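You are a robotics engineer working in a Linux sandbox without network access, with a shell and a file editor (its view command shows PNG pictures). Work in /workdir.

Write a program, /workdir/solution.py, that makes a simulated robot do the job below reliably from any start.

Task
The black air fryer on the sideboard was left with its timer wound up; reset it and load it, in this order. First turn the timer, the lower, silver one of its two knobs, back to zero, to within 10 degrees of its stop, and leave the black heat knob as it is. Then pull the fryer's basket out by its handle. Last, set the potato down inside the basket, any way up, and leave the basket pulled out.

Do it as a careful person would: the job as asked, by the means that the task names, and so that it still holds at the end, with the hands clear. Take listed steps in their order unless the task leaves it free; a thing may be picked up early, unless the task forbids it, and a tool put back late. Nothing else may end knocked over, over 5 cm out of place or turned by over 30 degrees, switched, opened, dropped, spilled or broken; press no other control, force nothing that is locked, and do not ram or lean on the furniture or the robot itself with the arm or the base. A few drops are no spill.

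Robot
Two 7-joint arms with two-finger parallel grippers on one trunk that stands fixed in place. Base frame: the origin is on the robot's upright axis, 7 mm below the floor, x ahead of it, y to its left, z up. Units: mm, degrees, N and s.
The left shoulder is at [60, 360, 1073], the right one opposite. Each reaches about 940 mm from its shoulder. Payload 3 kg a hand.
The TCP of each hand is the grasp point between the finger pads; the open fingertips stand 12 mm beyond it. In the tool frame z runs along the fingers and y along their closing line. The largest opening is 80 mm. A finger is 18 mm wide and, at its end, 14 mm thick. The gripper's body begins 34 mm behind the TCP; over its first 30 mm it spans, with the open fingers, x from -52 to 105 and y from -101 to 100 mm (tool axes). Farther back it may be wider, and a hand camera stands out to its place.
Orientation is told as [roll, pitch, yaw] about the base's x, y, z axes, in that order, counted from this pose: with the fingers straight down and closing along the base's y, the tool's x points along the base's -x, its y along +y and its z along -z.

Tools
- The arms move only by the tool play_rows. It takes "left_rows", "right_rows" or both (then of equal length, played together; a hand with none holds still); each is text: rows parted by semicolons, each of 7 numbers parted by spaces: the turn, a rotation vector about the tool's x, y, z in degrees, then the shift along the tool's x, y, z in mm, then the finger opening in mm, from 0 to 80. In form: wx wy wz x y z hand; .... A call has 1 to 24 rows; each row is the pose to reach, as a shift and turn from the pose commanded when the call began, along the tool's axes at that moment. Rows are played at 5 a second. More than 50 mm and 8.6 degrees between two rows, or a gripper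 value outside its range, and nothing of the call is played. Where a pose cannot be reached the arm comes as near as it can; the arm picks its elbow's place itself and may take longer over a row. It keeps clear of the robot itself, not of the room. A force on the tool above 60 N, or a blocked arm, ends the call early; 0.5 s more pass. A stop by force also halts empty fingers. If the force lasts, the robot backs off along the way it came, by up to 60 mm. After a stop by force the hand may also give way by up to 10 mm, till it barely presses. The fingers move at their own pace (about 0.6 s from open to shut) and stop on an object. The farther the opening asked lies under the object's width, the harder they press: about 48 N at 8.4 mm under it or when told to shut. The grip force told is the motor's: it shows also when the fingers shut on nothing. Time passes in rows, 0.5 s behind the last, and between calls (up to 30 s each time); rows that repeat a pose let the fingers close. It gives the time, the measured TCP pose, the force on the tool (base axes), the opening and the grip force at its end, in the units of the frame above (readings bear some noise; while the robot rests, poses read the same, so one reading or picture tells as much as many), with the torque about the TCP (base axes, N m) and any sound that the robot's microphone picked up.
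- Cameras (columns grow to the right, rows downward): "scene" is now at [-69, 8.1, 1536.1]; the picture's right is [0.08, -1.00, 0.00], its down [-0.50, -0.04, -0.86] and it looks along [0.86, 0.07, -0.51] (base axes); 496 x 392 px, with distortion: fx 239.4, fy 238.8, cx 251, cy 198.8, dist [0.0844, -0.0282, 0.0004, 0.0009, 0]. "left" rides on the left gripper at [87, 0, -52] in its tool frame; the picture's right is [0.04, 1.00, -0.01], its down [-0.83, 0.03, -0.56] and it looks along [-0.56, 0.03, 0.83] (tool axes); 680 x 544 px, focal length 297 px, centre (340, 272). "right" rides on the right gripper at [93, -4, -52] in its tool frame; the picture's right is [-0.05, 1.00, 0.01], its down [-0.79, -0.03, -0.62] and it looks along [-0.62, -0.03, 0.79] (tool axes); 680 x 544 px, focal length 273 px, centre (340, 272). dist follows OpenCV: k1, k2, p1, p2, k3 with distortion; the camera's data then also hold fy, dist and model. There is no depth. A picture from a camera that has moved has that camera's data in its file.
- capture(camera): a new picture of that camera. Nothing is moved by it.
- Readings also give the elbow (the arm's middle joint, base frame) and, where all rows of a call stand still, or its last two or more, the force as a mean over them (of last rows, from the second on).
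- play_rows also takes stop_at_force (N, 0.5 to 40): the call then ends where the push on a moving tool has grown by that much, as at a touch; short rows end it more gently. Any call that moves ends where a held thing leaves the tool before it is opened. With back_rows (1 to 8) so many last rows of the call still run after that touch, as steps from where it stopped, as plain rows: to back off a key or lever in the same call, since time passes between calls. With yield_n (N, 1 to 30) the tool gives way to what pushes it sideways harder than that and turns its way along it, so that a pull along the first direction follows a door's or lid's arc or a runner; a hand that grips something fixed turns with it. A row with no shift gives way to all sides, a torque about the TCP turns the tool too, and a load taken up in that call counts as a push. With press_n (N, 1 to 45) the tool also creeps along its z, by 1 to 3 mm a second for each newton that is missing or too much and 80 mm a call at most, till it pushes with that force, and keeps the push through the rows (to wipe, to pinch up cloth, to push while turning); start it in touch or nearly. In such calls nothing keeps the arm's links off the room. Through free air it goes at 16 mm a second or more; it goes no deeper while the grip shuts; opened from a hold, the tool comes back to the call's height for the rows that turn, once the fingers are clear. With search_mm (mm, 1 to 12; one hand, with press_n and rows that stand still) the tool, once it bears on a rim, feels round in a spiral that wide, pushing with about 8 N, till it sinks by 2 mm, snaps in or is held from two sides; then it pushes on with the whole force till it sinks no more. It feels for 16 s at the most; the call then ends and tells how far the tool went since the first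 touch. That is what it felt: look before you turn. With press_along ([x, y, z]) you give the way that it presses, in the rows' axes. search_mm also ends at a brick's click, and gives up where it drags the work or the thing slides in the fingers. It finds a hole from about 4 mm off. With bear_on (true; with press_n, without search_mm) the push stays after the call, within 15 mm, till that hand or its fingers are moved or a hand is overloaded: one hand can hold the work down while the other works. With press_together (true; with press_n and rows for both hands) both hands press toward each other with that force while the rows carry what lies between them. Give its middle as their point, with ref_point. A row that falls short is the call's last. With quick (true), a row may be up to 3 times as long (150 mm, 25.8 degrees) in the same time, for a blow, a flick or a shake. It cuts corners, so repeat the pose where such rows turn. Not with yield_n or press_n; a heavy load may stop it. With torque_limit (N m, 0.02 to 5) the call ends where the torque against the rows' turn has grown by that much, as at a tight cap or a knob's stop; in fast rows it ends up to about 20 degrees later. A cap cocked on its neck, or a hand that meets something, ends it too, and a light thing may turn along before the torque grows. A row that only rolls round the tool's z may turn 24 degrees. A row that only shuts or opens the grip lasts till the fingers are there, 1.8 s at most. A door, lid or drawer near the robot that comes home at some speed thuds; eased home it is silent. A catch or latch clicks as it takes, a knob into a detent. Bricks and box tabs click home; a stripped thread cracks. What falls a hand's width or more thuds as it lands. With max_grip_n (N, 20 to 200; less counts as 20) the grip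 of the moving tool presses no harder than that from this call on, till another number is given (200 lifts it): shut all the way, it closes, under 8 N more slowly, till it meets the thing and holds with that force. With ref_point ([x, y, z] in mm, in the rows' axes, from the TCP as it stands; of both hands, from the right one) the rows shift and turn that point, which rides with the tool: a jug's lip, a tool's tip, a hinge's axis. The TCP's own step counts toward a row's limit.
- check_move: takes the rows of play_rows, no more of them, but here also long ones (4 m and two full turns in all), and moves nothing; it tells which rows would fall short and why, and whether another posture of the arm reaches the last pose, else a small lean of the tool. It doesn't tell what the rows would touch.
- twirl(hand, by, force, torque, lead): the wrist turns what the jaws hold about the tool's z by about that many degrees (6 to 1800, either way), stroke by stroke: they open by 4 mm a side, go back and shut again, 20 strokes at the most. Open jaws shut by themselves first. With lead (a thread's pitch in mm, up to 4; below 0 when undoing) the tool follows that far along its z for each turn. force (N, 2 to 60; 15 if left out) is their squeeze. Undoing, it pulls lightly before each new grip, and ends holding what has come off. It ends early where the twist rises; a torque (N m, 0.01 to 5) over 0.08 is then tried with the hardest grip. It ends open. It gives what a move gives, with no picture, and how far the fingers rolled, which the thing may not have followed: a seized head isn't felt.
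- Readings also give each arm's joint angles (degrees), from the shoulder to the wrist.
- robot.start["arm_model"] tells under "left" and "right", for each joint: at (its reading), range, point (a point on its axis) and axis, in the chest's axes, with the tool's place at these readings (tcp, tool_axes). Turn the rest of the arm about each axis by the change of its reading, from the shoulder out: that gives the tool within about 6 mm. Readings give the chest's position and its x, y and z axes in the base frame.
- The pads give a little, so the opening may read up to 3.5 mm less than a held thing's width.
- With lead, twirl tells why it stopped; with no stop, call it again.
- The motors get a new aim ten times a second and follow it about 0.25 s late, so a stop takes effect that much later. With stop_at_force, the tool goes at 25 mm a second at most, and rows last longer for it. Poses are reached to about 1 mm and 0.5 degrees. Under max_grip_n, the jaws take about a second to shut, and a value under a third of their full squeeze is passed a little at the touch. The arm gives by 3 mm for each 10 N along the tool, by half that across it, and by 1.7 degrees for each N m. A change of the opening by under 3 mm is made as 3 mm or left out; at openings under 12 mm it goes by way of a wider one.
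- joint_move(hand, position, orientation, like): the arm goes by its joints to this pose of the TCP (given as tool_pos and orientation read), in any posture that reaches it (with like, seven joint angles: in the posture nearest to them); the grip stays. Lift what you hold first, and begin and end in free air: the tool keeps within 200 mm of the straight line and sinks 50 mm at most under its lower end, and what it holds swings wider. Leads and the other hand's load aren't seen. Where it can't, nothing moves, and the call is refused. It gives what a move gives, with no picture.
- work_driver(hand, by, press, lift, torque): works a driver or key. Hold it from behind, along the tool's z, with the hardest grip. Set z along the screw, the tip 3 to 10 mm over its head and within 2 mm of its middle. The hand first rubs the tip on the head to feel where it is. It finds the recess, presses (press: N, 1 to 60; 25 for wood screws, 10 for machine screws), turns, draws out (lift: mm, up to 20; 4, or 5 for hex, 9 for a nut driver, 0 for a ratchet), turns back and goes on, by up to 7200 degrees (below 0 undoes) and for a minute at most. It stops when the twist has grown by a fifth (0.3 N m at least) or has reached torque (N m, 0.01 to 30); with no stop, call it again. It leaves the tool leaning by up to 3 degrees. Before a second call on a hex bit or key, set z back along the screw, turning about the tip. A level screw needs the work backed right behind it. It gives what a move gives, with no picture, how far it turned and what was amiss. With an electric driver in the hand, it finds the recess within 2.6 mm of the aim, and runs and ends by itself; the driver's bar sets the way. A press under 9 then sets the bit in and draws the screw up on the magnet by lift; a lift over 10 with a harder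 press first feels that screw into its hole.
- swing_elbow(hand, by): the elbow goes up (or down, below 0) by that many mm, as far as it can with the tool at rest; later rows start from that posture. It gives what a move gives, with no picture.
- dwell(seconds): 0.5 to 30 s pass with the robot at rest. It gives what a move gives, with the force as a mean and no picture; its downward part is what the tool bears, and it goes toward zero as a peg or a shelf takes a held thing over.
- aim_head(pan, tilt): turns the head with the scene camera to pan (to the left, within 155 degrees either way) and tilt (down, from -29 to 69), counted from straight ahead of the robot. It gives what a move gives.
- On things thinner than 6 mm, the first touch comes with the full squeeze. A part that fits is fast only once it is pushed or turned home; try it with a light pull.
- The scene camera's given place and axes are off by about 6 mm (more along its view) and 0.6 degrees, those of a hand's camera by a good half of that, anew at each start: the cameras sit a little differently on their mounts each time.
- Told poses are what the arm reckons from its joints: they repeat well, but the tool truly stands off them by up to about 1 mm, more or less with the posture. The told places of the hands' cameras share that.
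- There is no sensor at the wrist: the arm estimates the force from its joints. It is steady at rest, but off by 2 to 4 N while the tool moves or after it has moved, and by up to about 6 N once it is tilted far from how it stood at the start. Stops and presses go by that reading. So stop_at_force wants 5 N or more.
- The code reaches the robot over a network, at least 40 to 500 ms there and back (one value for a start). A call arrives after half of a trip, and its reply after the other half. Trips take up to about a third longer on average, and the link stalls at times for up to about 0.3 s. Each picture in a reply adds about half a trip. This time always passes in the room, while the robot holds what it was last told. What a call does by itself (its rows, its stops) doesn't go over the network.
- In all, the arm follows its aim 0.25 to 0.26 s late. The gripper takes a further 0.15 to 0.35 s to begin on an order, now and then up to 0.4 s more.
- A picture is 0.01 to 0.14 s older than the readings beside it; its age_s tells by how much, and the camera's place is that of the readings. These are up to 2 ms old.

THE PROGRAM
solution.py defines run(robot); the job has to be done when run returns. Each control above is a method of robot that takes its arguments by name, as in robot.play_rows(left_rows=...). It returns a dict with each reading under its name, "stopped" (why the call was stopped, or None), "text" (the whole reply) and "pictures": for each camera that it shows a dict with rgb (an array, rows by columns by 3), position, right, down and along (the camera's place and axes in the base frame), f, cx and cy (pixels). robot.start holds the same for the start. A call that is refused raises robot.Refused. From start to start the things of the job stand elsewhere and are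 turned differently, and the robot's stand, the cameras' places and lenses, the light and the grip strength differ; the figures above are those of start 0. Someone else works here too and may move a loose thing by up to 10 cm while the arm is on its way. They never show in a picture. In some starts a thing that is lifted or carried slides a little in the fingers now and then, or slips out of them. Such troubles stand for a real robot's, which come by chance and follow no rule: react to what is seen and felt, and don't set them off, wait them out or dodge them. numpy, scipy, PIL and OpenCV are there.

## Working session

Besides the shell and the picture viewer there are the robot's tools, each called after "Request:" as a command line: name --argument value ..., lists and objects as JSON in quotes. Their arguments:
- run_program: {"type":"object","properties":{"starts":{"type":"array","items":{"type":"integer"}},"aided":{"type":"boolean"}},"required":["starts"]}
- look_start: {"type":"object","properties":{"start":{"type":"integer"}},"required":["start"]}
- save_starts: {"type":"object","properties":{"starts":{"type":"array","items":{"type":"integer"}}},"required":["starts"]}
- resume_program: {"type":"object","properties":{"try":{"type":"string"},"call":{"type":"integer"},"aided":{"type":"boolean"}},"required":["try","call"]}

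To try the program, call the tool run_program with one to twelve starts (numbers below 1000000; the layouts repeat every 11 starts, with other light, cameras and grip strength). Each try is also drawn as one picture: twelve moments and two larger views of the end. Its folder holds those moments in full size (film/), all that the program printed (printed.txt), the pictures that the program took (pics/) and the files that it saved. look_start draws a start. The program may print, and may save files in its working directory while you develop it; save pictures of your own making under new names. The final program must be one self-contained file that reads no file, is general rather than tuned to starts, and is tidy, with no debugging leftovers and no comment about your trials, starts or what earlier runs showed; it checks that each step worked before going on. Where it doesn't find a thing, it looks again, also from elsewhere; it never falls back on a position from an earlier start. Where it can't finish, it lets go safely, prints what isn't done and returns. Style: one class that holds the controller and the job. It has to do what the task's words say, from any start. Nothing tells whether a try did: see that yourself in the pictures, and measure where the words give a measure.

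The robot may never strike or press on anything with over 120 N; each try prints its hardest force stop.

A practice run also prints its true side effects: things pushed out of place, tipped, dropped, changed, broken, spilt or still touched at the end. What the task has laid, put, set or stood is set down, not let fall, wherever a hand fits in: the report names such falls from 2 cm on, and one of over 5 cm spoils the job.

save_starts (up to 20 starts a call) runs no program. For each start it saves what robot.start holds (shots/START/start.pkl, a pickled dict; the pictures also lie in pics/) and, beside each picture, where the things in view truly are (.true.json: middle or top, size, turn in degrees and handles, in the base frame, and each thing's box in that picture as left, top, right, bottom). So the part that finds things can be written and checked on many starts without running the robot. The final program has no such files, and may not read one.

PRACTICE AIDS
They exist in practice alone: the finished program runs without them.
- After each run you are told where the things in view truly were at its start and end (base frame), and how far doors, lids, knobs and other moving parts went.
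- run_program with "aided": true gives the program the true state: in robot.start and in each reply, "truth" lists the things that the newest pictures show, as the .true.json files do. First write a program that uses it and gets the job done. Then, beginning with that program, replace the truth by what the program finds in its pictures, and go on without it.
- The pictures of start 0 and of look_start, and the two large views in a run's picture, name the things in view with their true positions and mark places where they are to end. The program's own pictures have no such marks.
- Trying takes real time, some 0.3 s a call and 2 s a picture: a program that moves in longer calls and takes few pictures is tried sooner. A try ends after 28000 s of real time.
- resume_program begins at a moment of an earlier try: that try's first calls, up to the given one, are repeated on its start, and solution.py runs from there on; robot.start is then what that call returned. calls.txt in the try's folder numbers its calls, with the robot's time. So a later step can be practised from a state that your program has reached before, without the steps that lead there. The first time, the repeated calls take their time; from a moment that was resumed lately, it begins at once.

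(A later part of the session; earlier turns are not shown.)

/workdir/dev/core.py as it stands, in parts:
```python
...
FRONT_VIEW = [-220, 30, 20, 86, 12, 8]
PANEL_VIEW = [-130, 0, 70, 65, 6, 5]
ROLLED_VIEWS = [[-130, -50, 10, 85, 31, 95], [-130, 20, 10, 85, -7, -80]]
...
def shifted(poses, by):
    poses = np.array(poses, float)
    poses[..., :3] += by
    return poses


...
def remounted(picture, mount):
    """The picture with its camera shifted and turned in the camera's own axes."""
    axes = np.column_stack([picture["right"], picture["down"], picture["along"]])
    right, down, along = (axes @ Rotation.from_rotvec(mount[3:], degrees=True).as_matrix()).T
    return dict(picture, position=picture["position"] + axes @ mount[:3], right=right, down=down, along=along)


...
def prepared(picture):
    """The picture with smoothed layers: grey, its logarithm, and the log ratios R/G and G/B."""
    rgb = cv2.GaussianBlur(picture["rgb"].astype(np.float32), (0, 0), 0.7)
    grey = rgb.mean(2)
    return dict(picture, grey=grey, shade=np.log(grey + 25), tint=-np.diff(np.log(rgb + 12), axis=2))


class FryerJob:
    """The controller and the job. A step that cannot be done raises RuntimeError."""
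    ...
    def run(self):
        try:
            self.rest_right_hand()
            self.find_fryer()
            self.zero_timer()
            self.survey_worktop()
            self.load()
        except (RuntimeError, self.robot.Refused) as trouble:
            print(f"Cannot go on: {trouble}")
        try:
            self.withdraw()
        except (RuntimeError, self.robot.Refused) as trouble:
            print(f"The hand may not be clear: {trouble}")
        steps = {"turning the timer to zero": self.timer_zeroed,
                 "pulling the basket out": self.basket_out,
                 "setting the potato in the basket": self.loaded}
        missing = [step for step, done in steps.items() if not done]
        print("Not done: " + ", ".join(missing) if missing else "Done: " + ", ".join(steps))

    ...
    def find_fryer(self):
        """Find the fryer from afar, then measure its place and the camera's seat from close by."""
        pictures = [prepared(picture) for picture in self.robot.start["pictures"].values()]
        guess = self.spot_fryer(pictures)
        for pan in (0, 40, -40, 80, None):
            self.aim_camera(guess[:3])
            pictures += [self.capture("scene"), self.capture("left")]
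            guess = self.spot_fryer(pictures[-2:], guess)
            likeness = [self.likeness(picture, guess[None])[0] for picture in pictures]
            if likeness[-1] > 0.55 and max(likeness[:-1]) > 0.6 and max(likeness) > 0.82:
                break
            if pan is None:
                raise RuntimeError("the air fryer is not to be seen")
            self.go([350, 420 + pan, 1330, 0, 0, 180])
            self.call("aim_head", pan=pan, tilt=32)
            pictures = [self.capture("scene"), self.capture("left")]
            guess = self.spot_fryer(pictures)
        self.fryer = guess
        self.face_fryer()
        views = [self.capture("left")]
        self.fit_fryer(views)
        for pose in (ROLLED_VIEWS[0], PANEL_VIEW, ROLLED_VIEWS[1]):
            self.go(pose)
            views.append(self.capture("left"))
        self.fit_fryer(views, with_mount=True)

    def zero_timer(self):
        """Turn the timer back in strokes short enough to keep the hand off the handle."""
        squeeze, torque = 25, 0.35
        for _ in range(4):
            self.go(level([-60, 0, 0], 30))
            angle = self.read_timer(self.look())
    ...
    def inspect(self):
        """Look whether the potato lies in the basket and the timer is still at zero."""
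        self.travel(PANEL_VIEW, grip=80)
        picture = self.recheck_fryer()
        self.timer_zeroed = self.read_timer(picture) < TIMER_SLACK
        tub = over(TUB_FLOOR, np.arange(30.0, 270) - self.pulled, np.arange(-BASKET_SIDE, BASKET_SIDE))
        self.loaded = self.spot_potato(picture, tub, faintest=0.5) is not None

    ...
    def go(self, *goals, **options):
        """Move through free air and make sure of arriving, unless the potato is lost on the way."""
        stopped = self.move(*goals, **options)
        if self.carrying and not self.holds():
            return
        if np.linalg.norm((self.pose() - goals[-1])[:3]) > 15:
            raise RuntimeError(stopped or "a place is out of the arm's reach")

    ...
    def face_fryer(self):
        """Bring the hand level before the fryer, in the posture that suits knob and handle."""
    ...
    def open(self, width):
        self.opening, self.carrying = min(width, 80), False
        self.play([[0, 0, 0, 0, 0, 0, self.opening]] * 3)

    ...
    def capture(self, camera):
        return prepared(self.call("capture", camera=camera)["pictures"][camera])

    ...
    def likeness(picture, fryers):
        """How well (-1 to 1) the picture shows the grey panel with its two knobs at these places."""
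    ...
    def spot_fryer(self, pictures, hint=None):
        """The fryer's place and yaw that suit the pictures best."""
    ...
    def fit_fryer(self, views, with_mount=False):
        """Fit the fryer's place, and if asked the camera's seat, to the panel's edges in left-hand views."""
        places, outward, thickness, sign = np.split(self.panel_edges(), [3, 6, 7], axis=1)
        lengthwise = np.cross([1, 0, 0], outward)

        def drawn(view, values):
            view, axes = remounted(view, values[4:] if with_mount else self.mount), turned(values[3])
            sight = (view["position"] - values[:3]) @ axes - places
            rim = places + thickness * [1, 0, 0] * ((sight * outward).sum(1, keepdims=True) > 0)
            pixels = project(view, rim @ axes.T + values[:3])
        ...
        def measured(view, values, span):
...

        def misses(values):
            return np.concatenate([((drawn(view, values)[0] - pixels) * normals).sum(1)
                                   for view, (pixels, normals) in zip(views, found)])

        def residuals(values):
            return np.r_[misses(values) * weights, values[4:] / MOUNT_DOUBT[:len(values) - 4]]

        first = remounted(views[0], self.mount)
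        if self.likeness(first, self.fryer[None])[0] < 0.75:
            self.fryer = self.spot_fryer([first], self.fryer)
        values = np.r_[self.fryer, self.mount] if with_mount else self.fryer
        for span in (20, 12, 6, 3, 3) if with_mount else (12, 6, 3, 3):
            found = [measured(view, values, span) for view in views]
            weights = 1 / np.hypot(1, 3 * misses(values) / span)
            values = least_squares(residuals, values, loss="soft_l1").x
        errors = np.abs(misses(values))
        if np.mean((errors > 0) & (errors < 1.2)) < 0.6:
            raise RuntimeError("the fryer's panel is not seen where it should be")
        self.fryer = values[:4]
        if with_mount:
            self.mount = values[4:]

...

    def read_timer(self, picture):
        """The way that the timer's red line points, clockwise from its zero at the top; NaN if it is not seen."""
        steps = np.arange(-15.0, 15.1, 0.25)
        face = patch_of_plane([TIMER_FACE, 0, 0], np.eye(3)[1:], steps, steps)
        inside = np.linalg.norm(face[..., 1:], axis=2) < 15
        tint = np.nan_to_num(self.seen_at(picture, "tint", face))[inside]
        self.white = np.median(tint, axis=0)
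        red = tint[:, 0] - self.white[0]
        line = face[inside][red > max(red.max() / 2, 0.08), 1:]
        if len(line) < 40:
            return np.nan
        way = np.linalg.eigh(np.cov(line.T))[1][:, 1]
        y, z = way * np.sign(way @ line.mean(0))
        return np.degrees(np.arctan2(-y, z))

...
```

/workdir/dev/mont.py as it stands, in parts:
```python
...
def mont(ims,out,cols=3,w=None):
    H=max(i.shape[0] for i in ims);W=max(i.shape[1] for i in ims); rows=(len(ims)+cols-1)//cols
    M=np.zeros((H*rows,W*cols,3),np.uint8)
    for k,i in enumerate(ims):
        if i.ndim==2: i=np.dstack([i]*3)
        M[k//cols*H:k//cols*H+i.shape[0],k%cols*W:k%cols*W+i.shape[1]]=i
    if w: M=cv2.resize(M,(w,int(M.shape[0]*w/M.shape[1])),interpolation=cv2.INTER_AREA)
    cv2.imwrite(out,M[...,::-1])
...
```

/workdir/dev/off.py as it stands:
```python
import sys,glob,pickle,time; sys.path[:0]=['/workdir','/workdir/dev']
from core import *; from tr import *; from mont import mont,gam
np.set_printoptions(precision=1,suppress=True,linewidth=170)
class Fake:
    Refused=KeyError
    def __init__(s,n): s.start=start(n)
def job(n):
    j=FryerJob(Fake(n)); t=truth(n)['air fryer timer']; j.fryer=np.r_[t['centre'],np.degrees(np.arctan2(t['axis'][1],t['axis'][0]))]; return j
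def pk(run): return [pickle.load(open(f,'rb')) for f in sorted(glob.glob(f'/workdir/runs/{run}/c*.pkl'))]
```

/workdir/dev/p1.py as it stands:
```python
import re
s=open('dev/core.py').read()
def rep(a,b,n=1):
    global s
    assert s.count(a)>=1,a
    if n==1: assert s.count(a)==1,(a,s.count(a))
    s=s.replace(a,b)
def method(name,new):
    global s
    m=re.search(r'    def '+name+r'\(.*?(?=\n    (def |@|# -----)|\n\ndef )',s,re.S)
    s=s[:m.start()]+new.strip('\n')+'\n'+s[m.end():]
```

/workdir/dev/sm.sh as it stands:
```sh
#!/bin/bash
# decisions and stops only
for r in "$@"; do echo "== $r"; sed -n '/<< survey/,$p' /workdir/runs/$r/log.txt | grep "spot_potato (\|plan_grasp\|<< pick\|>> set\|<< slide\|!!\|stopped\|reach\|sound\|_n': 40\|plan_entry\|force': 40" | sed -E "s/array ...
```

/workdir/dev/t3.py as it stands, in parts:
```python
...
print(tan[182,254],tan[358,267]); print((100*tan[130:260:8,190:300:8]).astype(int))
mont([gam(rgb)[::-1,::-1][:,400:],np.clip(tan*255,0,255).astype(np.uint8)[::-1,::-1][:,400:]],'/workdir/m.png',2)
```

Request:
run_program --starts '[44,49,50,51,52,53,54]'

```text
start 44: the program ran to its end; ended at 178 s after 89 calls; force stops 0; side effects: none; picture: runs/019_start44/film.png
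truly, at the start (base frame, mm): air fryer timer middle [866.0, -90.0, 1082.0], turned to 118.9 degrees (shut 0.0, open 270.0); air fryer basket middle [936.0, -102.0, 956.0], slid to 0.0 (shut 0.0, open 200.0); potato middle [821.0, 184.0, 885.0], turned -40.0 degrees; flower magnet middle [511.0, -434.0, 1589.0], turned -95.0 degrees; leaf magnet middle [504.0, -503.0, 1588.0], turned -95.0 degrees; memo magnet middle [497.0, -609.0, 1372.0], turned -95.0 degrees; freezer door middle [529.0, -614.0, 1427.0], turned to 0.0 degrees (shut 0.0, open 100.0); parrot magnet middle [498.0, -563.0, 1601.0], turned -95.0 degrees
truly, at the end (base frame, mm): air fryer timer middle [865.0, -90.0, 1082.0], turned to 0.0 degrees (shut 0.0, open 270.0); air fryer basket middle [739.0, -69.0, 956.0], slid to 200.0 (shut 0.0, open 200.0); potato middle [854.0, -91.0, 918.0], turned 49.0 degrees; air fryer top [817.0, -82.0, 901.0], turned -99.0 degrees; strawberry magnet middle [509.0, -453.0, 1443.0], turned -95.0 degrees; sunflower magnet middle [503.0, -516.0, 1460.0], turned -95.0 degrees; toucan magnet middle [510.0, -439.0, 1512.0], turned -95.0 degrees; air fryer heat dial middle [869.0, -91.0, 1142.0], turned to 150.0 degrees (shut 0.0, open 180.0); blue plate magnet middle [503.0, -516.0, 1525.0], turned -95.0 degrees; flower magnet middle [511.0, -434.0, 1589.0], turned -95.0 degrees; leaf magnet middle [504.0, -503.0, 1588.0], turned -95.0 degrees; freezer door middle [529.0, -614.0, 1427.0], turned to 0.0 degrees (shut 0.0, open 100.0); filter basket middle [995.0, 106.0, 1082.0], turned -95.0 degrees; microwave power dial middle [818.0, 478.0, 1125.0], turned to 180.0 degrees (shut 0.0, open 180.0); microwave timer middle [818.0, 478.0, 1017.0], turned to 0.0 degrees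 (shut 0.0, open 240.0); coffee carafe middle [988.0, 106.0, 956.0], turned -95.0 degrees
truly, parts that move: air fryer timer turns from 0 (shut) to 270 (open) degrees: 118.9 at the start, -0 to 118.9 on the way, 0 at the end; air fryer basket slides from 0 (shut) to 200 (open) mm: 0 at the start, 0 to 200 on the way, 200 at the end; freezer door turns from 0 (shut) to 100 (open) degrees: 0 at the start, 0 to 0 on the way, 0 at the end; air fryer heat dial turns from 0 (shut) to 180 (open) degrees: 150 at the start, 150 to 150 on the way, 150 at the end; coffee maker switch slides from 0 (shut) to 4 (open) mm: -0 at the start, -0 to -0 on the way, -0 at the end; microwave power dial turns from 0 (shut) to 180 (open) degrees: 180 at the start, 180 to 180 on the way, 180 at the end; microwave timer turns from 0 (shut) to 240 (open) degrees: 0 at the start, 0 to 0 on the way, 0 at the end; cutlery drawer slides from 0 (shut) to 340 (open) mm: 0 at the start, 0 to 0 on the way, 0 at the end
Done: turning the timer to zero, pulling the basket out, setting the potato in the basket

start 49: the program ran to its end; ended at 19 s after 8 calls; force stops 0; side effects: none; picture: runs/019_start49/film.png
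truly, at the start (base frame, mm): air fryer timer middle [814.0, -2.0, 1072.0], turned to 118.9 degrees (shut 0.0, open 270.0); air fryer basket middle [885.0, 2.0, 946.0], slid to 0.0 (shut 0.0, open 200.0); potato middle [725.0, 131.0, 877.0], turned 108.0 degrees; microwave power dial middle [647.0, 544.0, 1115.0], turned to 180.0 degrees (shut 0.0, open 180.0); soda bottle cap middle [900.0, 399.0, 1175.0], turned -88.0 degrees; air fryer heat dial middle [817.0, -1.0, 1132.0], turned to 150.0 degrees (shut 0.0, open 180.0); filter basket middle [899.0, 217.0, 1072.0], turned -83.0 degrees; microwave timer middle [647.0, 544.0, 1007.0], turned to 0.0 degrees (shut 0.0, open 240.0)
truly, at the end (base frame, mm): air fryer timer middle [814.0, -2.0, 1072.0], turned to 116.2 degrees (shut 0.0, open 270.0); air fryer basket middle [885.0, 2.0, 946.0], slid to 0.0 (shut 0.0, open 200.0); potato middle [725.0, 131.0, 877.0], turned 108.0 degrees; strawberry magnet middle [542.0, -432.0, 1433.0], turned -83.0 degrees; air fryer heat dial middle [817.0, -1.0, 1132.0], turned to 150.0 degrees (shut 0.0, open 180.0); filter basket middle [899.0, 217.0, 1072.0], turned -83.0 degrees; microwave power dial middle [647.0, 544.0, 1115.0], turned to 180.0 degrees (shut 0.0, open 180.0); memo magnet middle [563.0, -587.0, 1362.0], turned -83.0 degrees; soda bottle cap middle [900.0, 399.0, 1175.0], turned -88.0 degrees; freezer door middle [595.0, -585.0, 1417.0], turned to 0.0 degrees (shut 0.0, open 100.0); microwave timer middle [647.0, 544.0, 1007.0], turned to 0.0 degrees (shut 0.0, open 240.0); coffee carafe middle [891.0, 216.0, 947.0], turned -83.0 degrees; lace runner middle [689.0, 358.0, 835.0], its own corners [[541.0, 1054.0, 857.0], [684.0, -155.0, 614.0], [814.0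, -140.0, 614.0], [670.0, 1069.0, 857.0]], 92% lying open; soda bottle middle [900.0, 399.0, 1018.0], turned -88.0 degrees; coffee maker switch middle [845.0, 160.0, 871.0], slid to -0.0 (shut 0.0, open 4.0)
truly, parts that move: air fryer timer turns from 0 (shut) to 270 (open) degrees: 118.9 at the start, 116.2 to 118.9 on the way, 116.2 at the end; air fryer basket slides from 0 (shut) to 200 (open) mm: 0 at the start, 0 to 0 on the way, 0 at the end; microwave power dial turns from 0 (shut) to 180 (open) degrees: 180 at the start, 180 to 180 on the way, 180 at the end; air fryer heat dial turns from 0 (shut) to 180 (open) degrees: 150 at the start, 150 to 150 on the way, 150 at the end; microwave timer turns from 0 (shut) to 240 (open) degrees: 0 at the start, 0 to 0 on the way, 0 at the end; freezer door turns from 0 (shut) to 100 (open) degrees: 0 at the start, 0 to 0 on the way, 0 at the end; coffee maker switch slides from 0 (shut) to 4 (open) mm: -0 at the start, -0 to -0 on the way, -0 at the end
Cannot go on: the fryer's panel is not seen where it should be
Not done: turning the timer to zero, pulling the basket out, setting the potato in the basket

start 50: the program ran to its end; ended at 211 s after 97 calls; force stops 0; side effects: none; picture: runs/019_start50/film.png
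truly, at the start (base frame, mm): air fryer timer middle [833.0, -68.0, 1083.0], turned to 118.9 degrees (shut 0.0, open 270.0); air fryer basket middle [905.0, -67.0, 958.0], slid to 0.0 (shut 0.0, open 200.0); potato middle [737.0, 97.0, 889.0], turned 36.0 degrees; flower magnet middle [545.0, -469.0, 1590.0], turned -85.0 degrees; microwave power dial middle [686.0, 483.0, 1126.0], turned to 180.0 degrees (shut 0.0, open 180.0); air fryer heat dial middle [837.0, -68.0, 1143.0], turned to 150.0 degrees (shut 0.0, open 180.0); leaf magnet middle [550.0, -538.0, 1589.0], turned -85.0 degrees; memo magnet middle [561.0, -644.0, 1374.0], turned -85.0 degrees
truly, at the end (base frame, mm): air fryer timer middle [833.0, -68.0, 1083.0], turned to 0.0 degrees (shut 0.0, open 270.0); air fryer basket middle [705.0, -70.0, 958.0], slid to 200.0 (shut 0.0, open 200.0); potato middle [799.0, -53.0, 922.0], turned 28.0 degrees; air fryer top [784.0, -69.0, 902.0], turned -89.0 degrees; strawberry magnet middle [546.0, -488.0, 1444.0], turned -85.0 degrees; air fryer heat dial middle [837.0, -68.0, 1143.0], turned to 150.0 degrees (shut 0.0, open 180.0); toucan magnet middle [545.0, -475.0, 1514.0], turned -85.0 degrees; sunflower magnet middle [552.0, -551.0, 1462.0], turned -85.0 degrees; filter basket middle [927.0, 147.0, 1083.0], turned -85.0 degrees; flower magnet middle [545.0, -469.0, 1590.0], turned -85.0 degrees; microwave power dial middle [686.0, 483.0, 1126.0], turned to 180.0 degrees (shut 0.0, open 180.0); blue plate magnet middle [551.0, -551.0, 1527.0], turned -85.0 degrees; soda bottle cap middle [935.0, 314.0, 1154.0], turned -80.0 degrees; leaf magnet middle [550.0, -538.0, 1589.0], turned -85.0 degrees; microwave timer middle [686.0, 483.0, 1018.0],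 turned to 0.0 degrees (shut 0.0, open 240.0); coffee carafe middle [919.0, 147.0, 954.0], turned -85.0 degrees
truly, parts that move: air fryer timer turns from 0 (shut) to 270 (open) degrees: 118.9 at the start, 0 to 118.9 on the way, 0 at the end; air fryer basket slides from 0 (shut) to 200 (open) mm: 0 at the start, 0 to 200 on the way, 200 at the end; microwave power dial turns from 0 (shut) to 180 (open) degrees: 180 at the start, 180 to 180 on the way, 180 at the end; air fryer heat dial turns from 0 (shut) to 180 (open) degrees: 150 at the start, 150 to 150 on the way, 150 at the end; freezer door turns from 0 (shut) to 100 (open) degrees: 0 at the start, 0 to 0 on the way, 0 at the end; coffee maker switch slides from 0 (shut) to 4 (open) mm: -0 at the start, -0 to -0 on the way, -0 at the end; microwave timer turns from 0 (shut) to 240 (open) degrees: 0 at the start, 0 to 0 on the way, 0 at the end; cutlery drawer slides from 0 (shut) to 340 (open) mm: 0 at the start, 0 to 0 on the way, 0 at the end
Done: turning the timer to zero, pulling the basket out, setting the potato in the basket

start 51: the program ran to its end; ended at 182 s after 85 calls; force stops 0; side effects: none; picture: runs/019_start51/film.png
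truly, at the start (base frame, mm): air fryer timer middle [823.0, -35.0, 1080.0], turned to 118.9 degrees (shut 0.0, open 270.0); air fryer basket middle [894.0, -33.0, 955.0], slid to 0.0 (shut 0.0, open 200.0); potato middle [702.0, 135.0, 885.0], turned -175.0 degrees; strawberry magnet middle [544.0, -461.0, 1441.0], turned -84.0 degrees; flower magnet middle [543.0, -442.0, 1587.0], turned -84.0 degrees; leaf magnet middle [550.0, -511.0, 1586.0], turned -84.0 degrees; memo magnet middle [563.0, -617.0, 1370.0], turned -84.0 degrees; freezer door middle [596.0, -616.0, 1425.0], turned to 0.0 degrees (shut 0.0, open 100.0); air fryer heat dial middle [826.0, -35.0, 1140.0], turned to 150.0 degrees (shut 0.0, open 180.0)
truly, at the end (base frame, mm): air fryer timer middle [822.0, -35.0, 1080.0], turned to 0.1 degrees (shut 0.0, open 270.0); air fryer basket middle [694.0, -39.0, 955.0], slid to 199.9 (shut 0.0, open 200.0); potato middle [804.0, -35.0, 918.0], turned -131.0 degrees; air fryer top [774.0, -37.0, 899.0], turned -88.0 degrees; strawberry magnet middle [544.0, -461.0, 1441.0], turned -84.0 degrees; air fryer heat dial middle [826.0, -35.0, 1140.0], turned to 150.0 degrees (shut 0.0, open 180.0); toucan magnet middle [543.0, -448.0, 1511.0], turned -84.0 degrees; sunflower magnet middle [552.0, -524.0, 1459.0], turned -84.0 degrees; blue plate magnet middle [551.0, -524.0, 1524.0], turned -84.0 degrees; flower magnet middle [543.0, -442.0, 1587.0], turned -84.0 degrees; filter basket middle [911.0, 182.0, 1080.0], turned -84.0 degrees; microwave power dial middle [663.0, 512.0, 1123.0], turned to 180.0 degrees (shut 0.0, open 180.0); leaf magnet middle [550.0, -511.0, 1586.0], turned -84.0 degrees; freezer door middle [596.0, -616.0, 1425.0], turned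 to 0.0 degrees (shut 0.0, open 100.0); microwave timer middle [663.0, 512.0, 1015.0], turned to 0.0 degrees (shut 0.0, open 240.0); coffee carafe middle [903.0, 181.0, 958.0], turned -84.0 degrees
truly, parts that move: air fryer timer turns from 0 (shut) to 270 (open) degrees: 118.9 at the start, 0.1 to 118.9 on the way, 0.1 at the end; air fryer basket slides from 0 (shut) to 200 (open) mm: 0 at the start, 0 to 200 on the way, 199.9 at the end; freezer door turns from 0 (shut) to 100 (open) degrees: 0 at the start, 0 to 0 on the way, 0 at the end; air fryer heat dial turns from 0 (shut) to 180 (open) degrees: 150 at the start, 150 to 150 on the way, 150 at the end; coffee maker switch slides from 0 (shut) to 4 (open) mm: -0 at the start, -0 to -0 on the way, -0 at the end; microwave power dial turns from 0 (shut) to 180 (open) degrees: 180 at the start, 180 to 180 on the way, 180 at the end; microwave timer turns from 0 (shut) to 240 (open) degrees: 0 at the start, 0 to 0 on the way, 0 at the end; cutlery drawer slides from 0 (shut) to 340 (open) mm: 0 at the start, 0 to 0 on the way, 0 at the end
Done: turning the timer to zero, pulling the basket out, setting the potato in the basket

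start 52: the program ran to its end; ended at 218 s after 99 calls; force stops 0; side effects: none; picture: runs/019_start52/film.png
truly, at the start (base frame, mm): air fryer timer middle [795.0, -83.0, 1079.0], turned to 118.9 degrees (shut 0.0, open 270.0); air fryer basket middle [866.0, -87.0, 954.0], slid to 0.0 (shut 0.0, open 200.0); potato middle [698.0, 80.0, 883.0], turned 81.0 degrees; toucan magnet middle [476.0, -466.0, 1510.0], turned -90.0 degrees; flower magnet middle [477.0, -460.0, 1586.0], turned -90.0 degrees; blue plate magnet middle [476.0, -542.0, 1523.0], turned -90.0 degrees; leaf magnet middle [477.0, -530.0, 1585.0], turned -90.0 degrees; freezer door middle [512.0, -638.0, 1425.0], turned to 0.0 degrees (shut 0.0, open 100.0); air fryer heat dial middle [799.0, -83.0, 1139.0], turned to 150.0 degrees (shut 0.0, open 180.0)
truly, at the end (base frame, mm): air fryer timer middle [793.0, -82.0, 1079.0], turned to 0.5 degrees (shut 0.0, open 270.0); air fryer basket middle [665.0, -74.0, 954.0], slid to 200.0 (shut 0.0, open 200.0); potato middle [765.0, -78.0, 917.0], turned 48.0 degrees; air fryer top [744.0, -79.0, 898.0], turned -94.0 degrees; strawberry magnet middle [476.0, -479.0, 1440.0], turned -90.0 degrees; toucan magnet middle [476.0, -466.0, 1510.0], turned -90.0 degrees; air fryer heat dial middle [797.0, -83.0, 1139.0], turned to 150.0 degrees (shut 0.0, open 180.0); flower magnet middle [477.0, -460.0, 1586.0], turned -90.0 degrees; filter basket middle [905.0, 125.0, 1079.0], turned -90.0 degrees; freezer door middle [512.0, -638.0, 1425.0], turned to 0.0 degrees (shut 0.0, open 100.0); microwave power dial middle [690.0, 478.0, 1122.0], turned to 180.0 degrees (shut 0.0, open 180.0); microwave timer middle [690.0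, 478.0, 1014.0], turned to 0.0 degrees (shut 0.0, open 240.0); coffee carafe middle [897.0, 125.0, 952.0], turned -90.0 degrees; lace runner middle [712.0, 288.0, 843.0], its own corners [[644.0, 996.0, 865.0], [649.0, -221.0, 621.0], [779.0, -220.0, 621.0], [774.0, 997.0, 865.0]], 92% lying open; coffee maker switch middle [844.0, 74.0, 878.0], slid to -0.0 (shut 0.0, open 4.0)
truly, parts that move: air fryer timer turns from 0 (shut) to 270 (open) degrees: 118.9 at the start, 0.1 to 118.9 on the way, 0.5 at the end; air fryer basket slides from 0 (shut) to 200 (open) mm: 0 at the start, 0 to 200 on the way, 200 at the end; freezer door turns from 0 (shut) to 100 (open) degrees: 0 at the start, 0 to 0 on the way, 0 at the end; air fryer heat dial turns from 0 (shut) to 180 (open) degrees: 150 at the start, 150 to 150 on the way, 150 at the end; coffee maker switch slides from 0 (shut) to 4 (open) mm: -0 at the start, -0 to -0 on the way, -0 at the end; cutlery drawer slides from 0 (shut) to 340 (open) mm: 0 at the start, 0 to 0 on the way, 0 at the end; microwave power dial turns from 0 (shut) to 180 (open) degrees: 180 at the start, 180 to 180 on the way, 180 at the end; microwave timer turns from 0 (shut) to 240 (open) degrees: 0 at the start, 0 to 0 on the way, 0 at the end
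Done: turning the timer to zero, pulling the basket out, setting the potato in the basket

start 53: the program ran to its end; ended at 205 s after 83 calls; force stops 0; side effects: none; picture: runs/019_start53/film.png
truly, at the start (base frame, mm): air fryer timer middle [785.0, -126.0, 1076.0], turned to 119.0 degrees (shut 0.0, open 270.0); air fryer basket middle [856.0, -130.0, 950.0], slid to 0.0 (shut 0.0, open 200.0); potato middle [692.0, 185.0, 881.0], turned 55.0 degrees; microwave power dial middle [672.0, 433.0, 1119.0], turned to 180.0 degrees (shut 0.0, open 180.0); air fryer heat dial middle [788.0, -126.0, 1136.0], turned to 150.0 degrees (shut 0.0, open 180.0); microwave timer middle [672.0, 433.0, 1011.0], turned to 0.0 degrees (shut 0.0, open 240.0)
truly, at the end (base frame, mm): air fryer timer middle [785.0, -126.0, 1076.0], turned to 0.1 degrees (shut 0.0, open 270.0); air fryer basket middle [657.0, -120.0, 950.0], slid to 199.2 (shut 0.0, open 200.0); potato middle [751.0, -110.0, 915.0], turned 18.0 degrees; air fryer top [737.0, -124.0, 895.0], turned -93.0 degrees; air fryer heat dial middle [788.0, -126.0, 1136.0], turned to 150.0 degrees (shut 0.0, open 180.0); filter basket middle [891.0, 83.0, 1076.0], turned -89.0 degrees; microwave power dial middle [672.0, 433.0, 1119.0], turned to 180.0 degrees (shut 0.0, open 180.0); soda bottle cap middle [923.0, 276.0, 1169.0], turned -43.0 degrees; freezer door middle [510.0, -686.0, 1421.0], turned to 0.0 degrees (shut 0.0, open 100.0); microwave timer middle [672.0, 433.0, 1011.0], turned to 0.0 degrees (shut 0.0, open 240.0); coffee carafe middle [883.0, 83.0, 954.0], turned -89.0 degrees; lace runner middle [696.0, 244.0, 839.0], its own corners [[617.0, 950.0, 861.0], [641.0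, -267.0, 618.0], [771.0, -264.0, 618.0], [747.0, 953.0, 861.0]], 92% lying open; coffee maker switch middle [832.0, 32.0, 875.0], slid to -0.0 (shut 0.0, open 4.0)
truly, parts that move: air fryer timer turns from 0 (shut) to 270 (open) degrees: 119 at the start, 0.1 to 119 on the way, 0.1 at the end; air fryer basket slides from 0 (shut) to 200 (open) mm: 0 at the start, 0 to 199.2 on the way, 199.2 at the end; microwave power dial turns from 0 (shut) to 180 (open) degrees: 180 at the start, 180 to 180 on the way, 180 at the end; air fryer heat dial turns from 0 (shut) to 180 (open) degrees: 150 at the start, 150 to 150 on the way, 150 at the end; microwave timer turns from 0 (shut) to 240 (open) degrees: 0 at the start, 0 to 0 on the way, 0 at the end; freezer door turns from 0 (shut) to 100 (open) degrees: 0 at the start, 0 to 0 on the way, 0 at the end; coffee maker switch slides from 0 (shut) to 4 (open) mm: -0 at the start, -0 to -0 on the way, -0 at the end; cutlery drawer slides from 0 (shut) to 340 (open) mm: 0 at the start, 0 to 0 on the way, 0 at the end
Done: turning the timer to zero, pulling the basket out, setting the potato in the basket

start 54: the program ran to its end; ended at 181 s after 83 calls; force stops 0; side effects: none; picture: runs/019_start54/film.png
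truly, at the start (base frame, mm): air fryer timer middle [758.0, -167.0, 1069.0], turned to 119.0 degrees (shut 0.0, open 270.0); air fryer basket middle [829.0, -174.0, 944.0], slid to 0.0 (shut 0.0, open 200.0); potato middle [718.0, 177.0, 873.0], turned 138.0 degrees; air fryer heat dial middle [761.0, -167.0, 1129.0], turned to 150.0 degrees (shut 0.0, open 180.0); microwave power dial middle [674.0, 397.0, 1112.0], turned to 180.0 degrees (shut 0.0, open 180.0)
truly, at the end (base frame, mm): air fryer timer middle [757.0, -166.0, 1069.0], turned to 0.2 degrees (shut 0.0, open 270.0); air fryer basket middle [630.0, -153.0, 944.0], slid to 200.0 (shut 0.0, open 200.0); potato middle [725.0, -144.0, 907.0], turned 30.0 degrees; air fryer top [709.0, -161.0, 888.0], turned -96.0 degrees; air fryer heat dial middle [761.0, -167.0, 1129.0], turned to 150.0 degrees (shut 0.0, open 180.0); filter basket middle [875.0, 37.0, 1070.0], turned -92.0 degrees; microwave power dial middle [674.0, 397.0, 1112.0], turned to 180.0 degrees (shut 0.0, open 180.0); soda bottle cap middle [908.0, 218.0, 1181.0], turned -118.0 degrees; freezer door middle [455.0, -711.0, 1415.0], turned to 0.0 degrees (shut 0.0, open 100.0); microwave timer middle [674.0, 397.0, 1004.0], turned to 0.0 degrees (shut 0.0, open 240.0); coffee carafe middle [867.0, 37.0, 945.0], turned -92.0 degrees; lace runner middle [688.0, 208.0, 833.0], its own corners [[646.0, 917.0, 855.0], [607.0, -299.0, 612.0], [737.0, -303.0, 612.0], [776.0, 913.0, 855.0]], 92% lying open; coffee maker switch middle [813.0, -11.0, 868.0], slid to -0.0 (shut 0.0, open 4.0)
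truly, parts that move: air fryer timer turns from 0 (shut) to 270 (open) degrees: 119 at the start, 0.2 to 119 on the way, 0.2 at the end; air fryer basket slides from 0 (shut) to 200 (open) mm: 0 at the start, 0 to 200 on the way, 200 at the end; air fryer heat dial turns from 0 (shut) to 180 (open) degrees: 150 at the start, 150 to 150 on the way, 150 at the end; microwave power dial turns from 0 (shut) to 180 (open) degrees: 180 at the start, 180 to 180 on the way, 180 at the end; freezer door turns from 0 (shut) to 100 (open) degrees: 0 at the start, 0 to 0 on the way, 0 at the end; coffee maker switch slides from 0 (shut) to 4 (open) mm: -0 at the start, -0 to -0 on the way, -0 at the end; cutlery drawer slides from 0 (shut) to 340 (open) mm: 0 at the start, 0 to 0 on the way, 0 at the end; microwave timer turns from 0 (shut) to 240 (open) degrees: 0 at the start, 0 to 0 on the way, 0 at the end
Done: turning the timer to zero, pulling the basket out, setting the potato in the basket
```

```bash
cd /workdir && cat runs/019_start49/log.txt | cut -c1-170; cat > dev/t9.py <<'E'
from off import *
import inspect,textwrap
src=textwrap.dedent(inspect.getsource(FryerJob.fit_fryer)).replace("    if np.mean((errors > 0)","    return values,errors,found,drawn\n    if np.mean((errors > 0)")
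exec(src)
r=sys.argv[1]; n=int(r.split('start')[1]); j=job(n%11); T=j.fryer.copy(); p=pk(r)[int(sys.argv[2])-1]; j.fryer,j.mount=p['fryer'],p['mount']
v=prepared(p['pic']); print('truth',T,'like',j.likeness(v,np.array([T,j.fryer]))*100)
values,errors,found,drawn=fit_fryer(j,[v]); print(j.fryer,values,j.likeness(v,values[None])*100); print(errors)
im=cv2.resize(gam(v['rgb'],0.8),None,fx=2,fy=2)
for q in drawn(v,values)[0]: cv2.circle(im,tuple((2*q+.5).round().astype(int)),1,(0,255,0),-1)
for q in found[0][0]: cv2.circle(im,tuple((2*q+.5).round().astype(int)),1,(255,0,0),-1)
mont([im[:600,300:1100]],'/workdir/m.png',1)
E
python3 dev/t9.py 019_start49 3
```

```text
  #1 play_ t2 [ 563.4  250.3 1275.3    0.     0.   180. ] F [-0.3  0.  -0.1] w 80.1 q [ 9 -7  3 96  0 91 12]   
  #2 play_ t5 [ 563.2  250.6 1275.3    0.     0.   180. ] F [-0.4  0.3  0. ] w 80.1 q [ 9 -7  3 96  0 90 12]   
>> find_fryer
<< spot_fryer [ 826.5    0.5 1074.6    1.4]  1.7s
  #3 play_ t9 [ 562.7  250.6 1275.2   23.8  -22.6  136.5] F [ 0.4 -0.1 -0.4] w 80.1 q [ 15 -24  -6 123  19  55 -43]   
  #4 capture c01
  #5 capture c02
<< spot_fryer [ 810.6    1.6 1083.1   -0.2]  0.7s
  #6 joint t15 [-220.    29.8   20.1   86.    12.1    8.3] F [0.2 0.6 1.6] w 80.1 q [  20    4   23  130 -118   61  -41]   
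  #7 capture c03
!! fit_fryer RuntimeError("the fryer's panel is not seen where it should be")
!! find_fryer RuntimeError("the fryer's panel is not seen where it should be")
>> withdraw
<< plan_route [array([-230.,  200.,  150.,   10.,    0.,    0.])]  0.0s
  #8 play_ t19 [-229.7  199.4  150.    10.1   -0.    -0.2] F [ 0.2 -1.  -0.8] w 80.1 q [  24   -9   -6  108   -4   72 -161]   
<< withdraw None  4.2s
truth [ 814.    -2.  1072.     2.9] like [89.1 81.7]
[ 810.6    1.6 1083.1   -0.2] [ 803.9    0.4 1081.     3. ] [84.7]
[0.7 1.3 1.8 2.  2.3 2.3 2.3 2.3 2.4 2.5 2.3 1.9 1.5 0.7 0.  1.  1.  1.2 1.2 1.3 1.3 1.4 1.  0.5 2.2 1.6 0.  0.  0.  0.  0.  0.  0.  0.  0.  0.  1.7 0.2 1.6 2.3 0.  0.
 0.  0.  0.  2.5 1.8 0.5 0.9 1.3 0.6 1.3 0.9 0.8 0.9 1.3 0.4 0.6 0.7 0.3 0.9 0.6 0.4 0.6 0.9 0.3 0.1 0.  1.2 0.5 1.2 0.3 1.2 0.3 1.5 0.3 1.5 0.5 2.  1.2 1.5 1.5 1.  1.5
 1.2 0.7 0.  0.  0.9 0.4 0.2 0.4 0.4 0.9 0.4 0.7]
```

View /workdir/m.png

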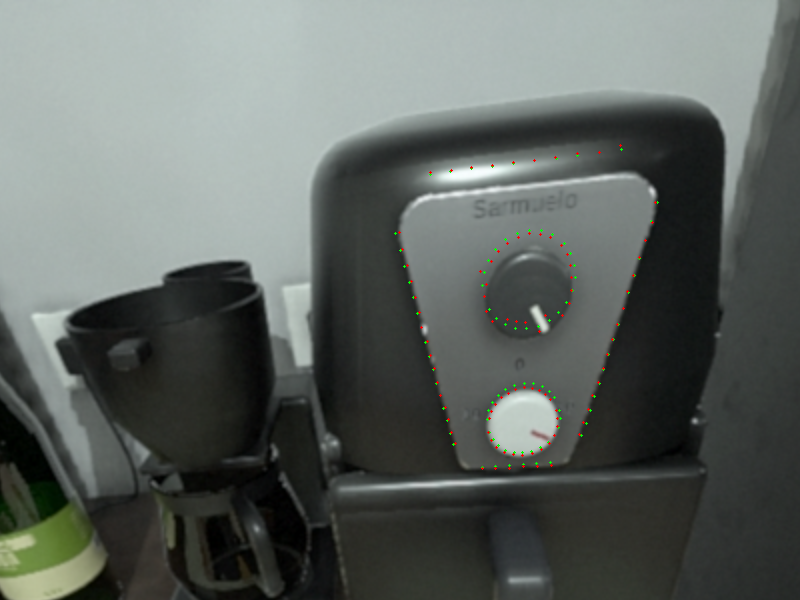

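```bash
cd /workdir && cat > dev/p2.py <<'E'
exec(open('dev/p1.py').read())
i=s.index("        first = remounted(views[0], self.mount)"); k=s.index("    def read_timer")
s=s[:i]+'''        best = 0.6
        for guess in (self.fryer, self.spot_fryer([remounted(views[0], self.mount)], self.fryer)):
            for spans in ((6, 3, 3), (12, 6, 3, 3), (20, 12, 6, 3, 3)):
                values = np.r_[guess, np.zeros(6 * with_mount)]
                for span in spans:
                    found = [measured(view, values, span) for view in views]
                    weights = 1 / np.hypot(1, 3 * misses(values) / span)
                    values = least_squares(residuals, values, loss="soft_l1").x
                errors = np.abs(misses(values))
                share = np.mean((errors > 0) & (errors < 1.2))
                if share > best:
                    best, self.fryer, self.mount = share, values[:4], values[4:] if with_mount else self.mount
        return best > 0.6

    def sight_fryer(self, pose):
        """Fit the fryer's place to the view from this pose, or else from near it; gives that view."""
        for shift in ([0, 0, 0], [-15, 25, 10], [-15, -25, 10], [-30, 0, 30]):
            self.go(shifted(pose, shift))
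            view = self.capture("left")
            if self.fit_fryer([view]):
                return view
        raise RuntimeError("the fryer's panel is not seen where it should be")

    def recheck_fryer(self):
        """Look whether the fryer has shifted, and follow it if so; gives the picture."""
        before = self.fryer
        view = self.sight_fryer(PANEL_VIEW)
        if np.abs(self.fryer - before).max() < 1.2:
            self.fryer = before
        return remounted(view, self.mount)

'''+s[k:]
rep('''        """Fit the fryer's place, and if asked the camera's seat, to the panel's edges in left-hand views."""''','''        """Fit the fryer's place, and if asked the camera's seat, to the panel's edges; gives whether they fit."""''')
rep('''        self.fryer = guess
        self.face_fryer()
        views = [self.capture("left")]
        self.fit_fryer(views)
        for pose in (ROLLED_VIEWS[0], PANEL_VIEW, ROLLED_VIEWS[1]):
            self.go(pose)
            views.append(self.capture("left"))
        self.fit_fryer(views, with_mount=True)
''','''        self.fryer = guess

    def measure_fryer(self):
        """Measure the fryer's place and the camera's seat in close views with the hand rolled both ways."""
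        self.face_fryer()
        for shift in ([0, 0, 0], [-15, 10, 20], [-25, -10, -10]):
            views = [self.sight_fryer(FRONT_VIEW)]
            for pose in shifted([ROLLED_VIEWS[0], PANEL_VIEW, ROLLED_VIEWS[1]], shift):
                self.go(pose)
                views.append(self.capture("left"))
            if self.fit_fryer(views, with_mount=True):
                return
        raise RuntimeError("the close views of the fryer do not agree")
''')
rep('''"""Find the fryer from afar, then measure its place and the camera's seat from close by."""''','''"""Find the fryer from afar, turning the head if need be, until two views agree on it."""''')
rep('''            self.find_fryer()
''','''            self.find_fryer()
            self.measure_fryer()
''')
open('dev/core.py','w').write(s)
E
python3 dev/p2.py; cat > dev/t10.py <<'E'
from off import *
import inspect,textwrap,os
src=textwrap.dedent(inspect.getsource(FryerJob.fit_fryer)).replace("            if share > best:","            Q.append(int(100*share))\n            if share > best:")
Q=[]; exec(src); rg=np.random.default_rng(int(sys.argv[1]))
for r in [r for r in sorted(os.listdir('runs')) if r[:3]>='011'][int(sys.argv[1])::2]:
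    n=int(r.split('start')[1]); j=job(n%11); T=j.fryer.copy(); ps=pk(r)[:14]; idx=None
    for k,p in enumerate(ps):
        j.state=p['st']
        if abs(j.pose()[5]-95)<8 and j.pose()[3]>70: idx=k; break
    if idx is None: continue
    V=[prepared(p['pic']) for p in ps[idx-1:idx+3]]; res=[]; qs=[]
    for _ in range(6):
        j.fryer=T+rg.normal(0,[14,8,10,4]); j.mount=np.zeros(6); Q.clear(); t=time.time(); fit_fryer(j,V[:1]); t=time.time()-t; res.append(j.fryer-T); qs.append(max(Q))
    Q.clear(); t2=time.time(); fit_fryer(j,V,True)
    print(r,'1v',min(qs),max(qs),np.abs(res).max(0).round(),f'{t:.1f}s 4v',Q,j.fryer-T,f'{time.time()-t2:.1f}s',flush=True)
E
export OMP_NUM_THREADS=1; python3 dev/t10.py 0 > /tmp/a & python3 dev/t10.py 1 > /tmp/b; wait; cat /tmp/a /tmp/b
```

```text
011_start16 1v 100 100 [6. 0. 3. 0.] 0.5s 4v [97, 97, 97, 87, 96, 96] [-0.4  0.1  0.9  0.2] 0.7s
013_start16 1v 98 98 [6. 0. 3. 0.] 0.4s 4v [96, 95, 95, 96, 95, 95] [-0.4  0.1  1.   0. ] 0.7s
013_start22 1v 98 98 [4. 0. 4. 0.] 0.4s 4v [97, 97, 97, 97, 97, 97] [-0.8 -0.2  0.3 -0.1] 0.7s
014_start25 1v 97 98 [7. 2. 1. 1.] 0.4s 4v [97, 96, 96, 84, 96, 96] [0.1 0.1 0.9 0.7] 0.8s
015_start14 1v 98 100 [1. 5. 4. 0.] 0.4s 4v [95, 97, 97, 97, 97, 97] [ 0.2 -0.5  0.2  0.2] 0.7s
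015_start22 1v 98 98 [4. 0. 4. 0.] 0.4s 4v [97, 97, 97, 97, 97, 97] [-0.8 -0.3  0.2 -0.1] 0.7s
018_start46 1v 98 98 [2. 1. 4. 0.] 0.4s 4v [96, 96, 96, 95, 96, 96] [0.7 0.8 0.5 0.3] 0.8s
018_start48 1v 98 98 [1. 1. 4. 0.] 0.4s 4v [96, 96, 96, 96, 96, 96] [-1.3  0.3  3.   0.2] 0.7s
019_start51 1v 98 98 [6. 3. 3. 0.] 0.4s 4v [96, 96, 96, 96, 96, 96] [-0.1  0.6 -0.1  0.4] 0.7s
019_start53 1v 98 98 [1. 3. 3. 0.] 0.3s 4v [97, 97, 97, 96, 97, 97] [-0.9 -0.2  1.1  0.2] 0.7s
014_start13 1v 100 100 [1. 4. 7. 0.] 0.5s 4v [58, 96, 96, 95, 96, 96] [ 0.1 -0.1 -0.4  0.2] 0.8s
015_start12 1v 97 98 [3. 3. 3. 1.] 0.4s 4v [96, 96, 96, 96, 96, 96] [-0.1 -0.   0.8  0.4] 0.7s
015_start20 1v 96 96 [1. 3. 4. 0.] 0.4s 4v [94, 94, 94, 94, 94, 94] [-0.3 -0.7  1.7 -0.1] 0.8s
018_start45 1v 98 98 [1. 2. 5. 0.] 0.4s 4v [97, 97, 97, 97, 97, 97] [ 1.5 -1.   0.8  0.1] 0.7s
018_start47 1v 98 98 [1. 2. 1. 0.] 0.4s 4v [96, 96, 96, 96, 96, 96] [-0.3 -0.5 -0.2  0.2] 0.7s
019_start44 1v 97 98 [2. 2. 4. 1.] 0.4s 4v [97, 97, 97, 71, 97, 97] [-1.  -0.5  1.2  0.2] 0.7s
019_start50 1v 97 98 [5. 1. 1. 1.] 0.4s 4v [97, 97, 97, 98, 97, 97] [ 0.9 -0.2  0.7  0.4] 0.7s
019_start52 1v 98 98 [3. 1. 5. 0.] 0.4s 4v [96, 96, 96, 96, 96, 96] [-0.1  1.   1.1  0.4] 0.8s
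019_start54 1v 96 96 [0. 3. 7. 1.] 0.4s 4v [92, 96, 96, 96, 96, 96] [-1.5  0.3  1.9  0.5] 0.7s
```

```bash
cd /workdir && sed -i 's/        best = 0.6$/        best = LEAST_FIT/; s/        return best > 0.6$/        return best > LEAST_FIT/; s/^MOUNT_DOUBT = \(.*\)$/MOUNT_DOUBT = \1\nLEAST_FIT = 0.75  # the share of edges that must lie where the model has them/' dev/core.py; dev/sm.sh 019_start44 019_start50 019_start52 019_start53 | grep -v "spot\|{: 40}"; sed -n '/>> zero_timer/,/<< zero_timer/p' runs/018_start48/log.txt | grep -v capture | sed -E "s/ q \[[^]]*\]//; s/ +/ /g" | cut -c1-140
```

```text
== 019_start44
<< plan_grasp [-85 264 -190 5 8 55 ] True_ 200 15 40
 #63 t118 [-234 1 -117 90 -0 -0] F [1 0 2] w 29 {: 8} 9 
<< slide_basket None 1996547054846636
<< plan_grasp [-85 264 -190 5 8 55 ] True_ 200 15 40
 #74 t136 [-85 264 -190 5 7 55 ] F [0 0 0] w 53 {'max_grip_n': 40} 
<< pick True 
>> set_in_basket
<< plan_entry [[-61 4 -15 31 2 136 ] [-35 -0 -141 28 -2 140]] 1 -1
== 019_start50
<< plan_grasp [-94 168 -190 4 -9 115 ] True_ 200 11 104
 #69 t139 [-235 0 -117 90 -0 -0] F [4 -1 -1] w 29 {: 8} 8 
<< slide_basket None 200
<< plan_grasp [-93 168 -190 4 -9 115 ] True_ 200 11 104
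 #82 t163 [-94 168 -189 4 -9 115] F [2 -3 1] w 55 {'max_grip_n': 40} 
<< pick True 
>> set_in_basket
<< plan_entry [[-61 4 -15 31 2 136 ] [-41 -0 -162 15 0 136]] 6 -0
 #88 t186 [-38 -0 -154 16 1 137 ] F [2 -1 -1] w 54 {: 6} 10 
== 019_start52
<< plan_grasp [-106 158 -190 5 -19 105 ] False_ 200 14 145
<< plan_grasp [-107 158 -190 0 0 175 ] True_ 0 23 109
 #42 t80 [-106 159 -189 -0 -0 174] F [0 0 1] w 50 {'max_grip_n': 40} 
<< pick True 
>> set_aside
 #45 t86 [-84 282 -189 0 0 185 ] F [-0 -0 -0] w 50 {: 5} 11 
<< plan_grasp [-84 281 -190 0 0 180 ] True_ 200 23 118
 #72 t148 [-236 1 -118 90 -0 -0] F [-2 -0 2] w 30 {: 8} 9 
<< slide_basket None 199245077436768
<< plan_grasp [-83 280 -190 0 0 180 ] True_ 200 23 118
 #84 t172 [-83 280 -190 -0 0 180 ] F [1 0 0] w 50 {'max_grip_n': 40} 
<< pick True 
>> set_in_basket
<< plan_entry [[-61 4 -15 31 2 136 ] [-41 -0 -162 14 1 136]] 6 25
 #90 t194 [-38 -0 -153 16 1 136] F [-0 -0 2] w 50 {: 6} 10 
== 019_start53
<< plan_grasp [-106 309 -190 0 0 145 ] True_ 200 23 149
 #55 t121 [-132 0 -117 90 -0 -0] F [-2 0 1] w 29 {: 8} 21 
<< slide_basket None 199593106544106
<< plan_grasp [-106 309 -190 0 0 145 ] True_ 200 23 149
 #68 t156 [-106 310 -190 -0 -0 144] F [-1 -2 -0] w 51 {'max_grip_n': 40} 
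<< pick True 
>> set_in_basket
<< plan_entry [[-61 4 -15 31 2 136 ] [-41 -0 -162 14 1 136]] 6 6
 #74 t179 [-38 -0 -153 16 1 136] F [0 0 -1] w 51 {: 6} 10 
>> zero_timer
 #14 play_ t31 [-59.8 0.2 -0.2 90. -0.1 -30. ] F [ 4.2 -0.6 0.9] w 80.0 
<< read_timer 114.72863082076775 0.0s
 #16 play_ t32 [-30.8 0.4 0.2 89.9 -0.1 -33. ] F [ 1.6 -1.4 1.8] w 49.9 
 #17 play_ t35 [ -5.7 -1.1 -0.1 89.9 -0.1 -33. ] F [ 2.6 -0.8 2.8] w 49.9 {'stop_at_force': 8} 
 #18 play_ t37 [ -5.7 -0.7 0.3 90.1 -0. -33.2] F [ 2.4 -1.2 2.9] w 33.5 {'max_grip_n': 25} 
 #19 play_ t39 [ -5.7 -0.6 0.4 90. -0.1 -26.6] F [ 1.7 -1.6 2.2] w 33.5 {'torque_limit': 0.35} stopped in row 3 (left hand): the torque grew
 #20 play_ t40 [ -5.7 -0.6 0.4 90.1 -0. -27. ] F [ 1.7 -1.7 2.2] w 50.3 
 #21 play_ t42 [-40.7 -0.1 -0.2 90.2 -0. -27. ] F [3.7 0.6 1.2] w 50.3 
<< read_timer 106.53220783023527 0.0s
 #23 play_ t44 [-120.2 0. 20.5 89.9 -0.1 0.1] F [ 3.5 -1.4 1.6] w 80.0 
 #24 play_ t46 [-129.9 -0.1 70.3 65. 5.9 4.8] F [ 4.6 -0.8 1.3] w 80.0 
<< fit_fryer None (array([ 808.9, -123.8, 1075. , -1.4]), array([-0.9, 1.1, -1.4, -0.1, -0.2, -0.1])) 0.0s
<< read_timer 107.44737490306703 0.0s
 #26 play_ t49 [-59.9 0. -0.3 90. 0.2 -29.7] F [ 1.2 -0.3 2.6] w 80.0 
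<< read_timer 105.75763764413097 0.0s
 #28 play_ t51 [-30.1 0.5 0.1 90.1 0.3 -32.8] F [ 3.2 -1.7 1.3] w 49.9 
 #29 play_ t53 [ -5.7 -0.4 -0.4 89.9 -0.6 -33.4] F [2.7 0.6 1.9] w 49.9 {'stop_at_force': 8} 
 #30 play_ t55 [ -5.7 -0.3 -0.3 90. -0.4 -33.3] F [2.8 0.7 1.7] w 33.5 {'max_grip_n': 40} 
 #31 play_ t64 [-5.8 0.6 -0.3 90.1 -0.6 32. ] F [2.2 3.1 2.1] w 33.5 {'torque_limit': 0.6} 
 #32 play_ t67 [-5.8 0.6 -0.3 90.1 -0.6 32.1] F [ 3.1 -0.9 1.6] w 49.5 
 #33 play_ t68 [-41. 0.2 0.1 90. -0.6 32.6] F [ 3.6 -0.8 3.2] w 49.5 
<< read_timer 39.18988965491473 0.0s
 #35 play_ t71 [-30.1 -1.2 -0.9 89.8 0.4 -19.9] F [ 1.9 -0.6 2. ] w 49.5 
 #36 play_ t73 [ -6.1 0.4 0.8 89.8 0.4 -19.8] F [ 3.8 -1.3 1.2] w 49.5 {'stop_at_force': 8} 
 #37 play_ t76 [ -6.2 -0.2 0.5 89.8 0.2 -19.9] F [ 3.2 -2.7 1.8] w 33.5 {'max_grip_n': 40} 
 #38 play_ t81 [-5.9 1. 0.8 90.1 -0.1 18.7] F [ 2.6 -2.8 -0.2] w 33.5 {'torque_limit': 0.6} stopped in row 14 (left hand): the torque grew b
 #39 play_ t83 [-5.9 1. 0.8 90.1 0. 18.8] F [ 3.2 -2.5 -0.3] w 49.5 
 #40 play_ t85 [-41. 1.7 0.4 90.1 -0.1 18.7] F [ 2.6 -1.8 2.8] w 49.5 
<< read_timer -0.26930446415381387 0.0s
 #42 play_ t87 [-119.7 -0.7 20.5 89.8 -0.4 -0.4] F [ 3.5 -1.2 2.6] w 79.6 
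 #43 play_ t89 [-130.6 -0.3 69.8 65. 6. 5. ] F [ 1.9 -0.4 3. ] w 79.6 
<< fit_fryer None (array([ 808.8, -123.3, 1075. , -1.5]), array([-0.9, 1.1, -1.4, -0.1, -0.2, -0.1])) 0.0s
<< read_timer 0.2505163372957226 0.0s
<< zero_timer None 77.0s
```

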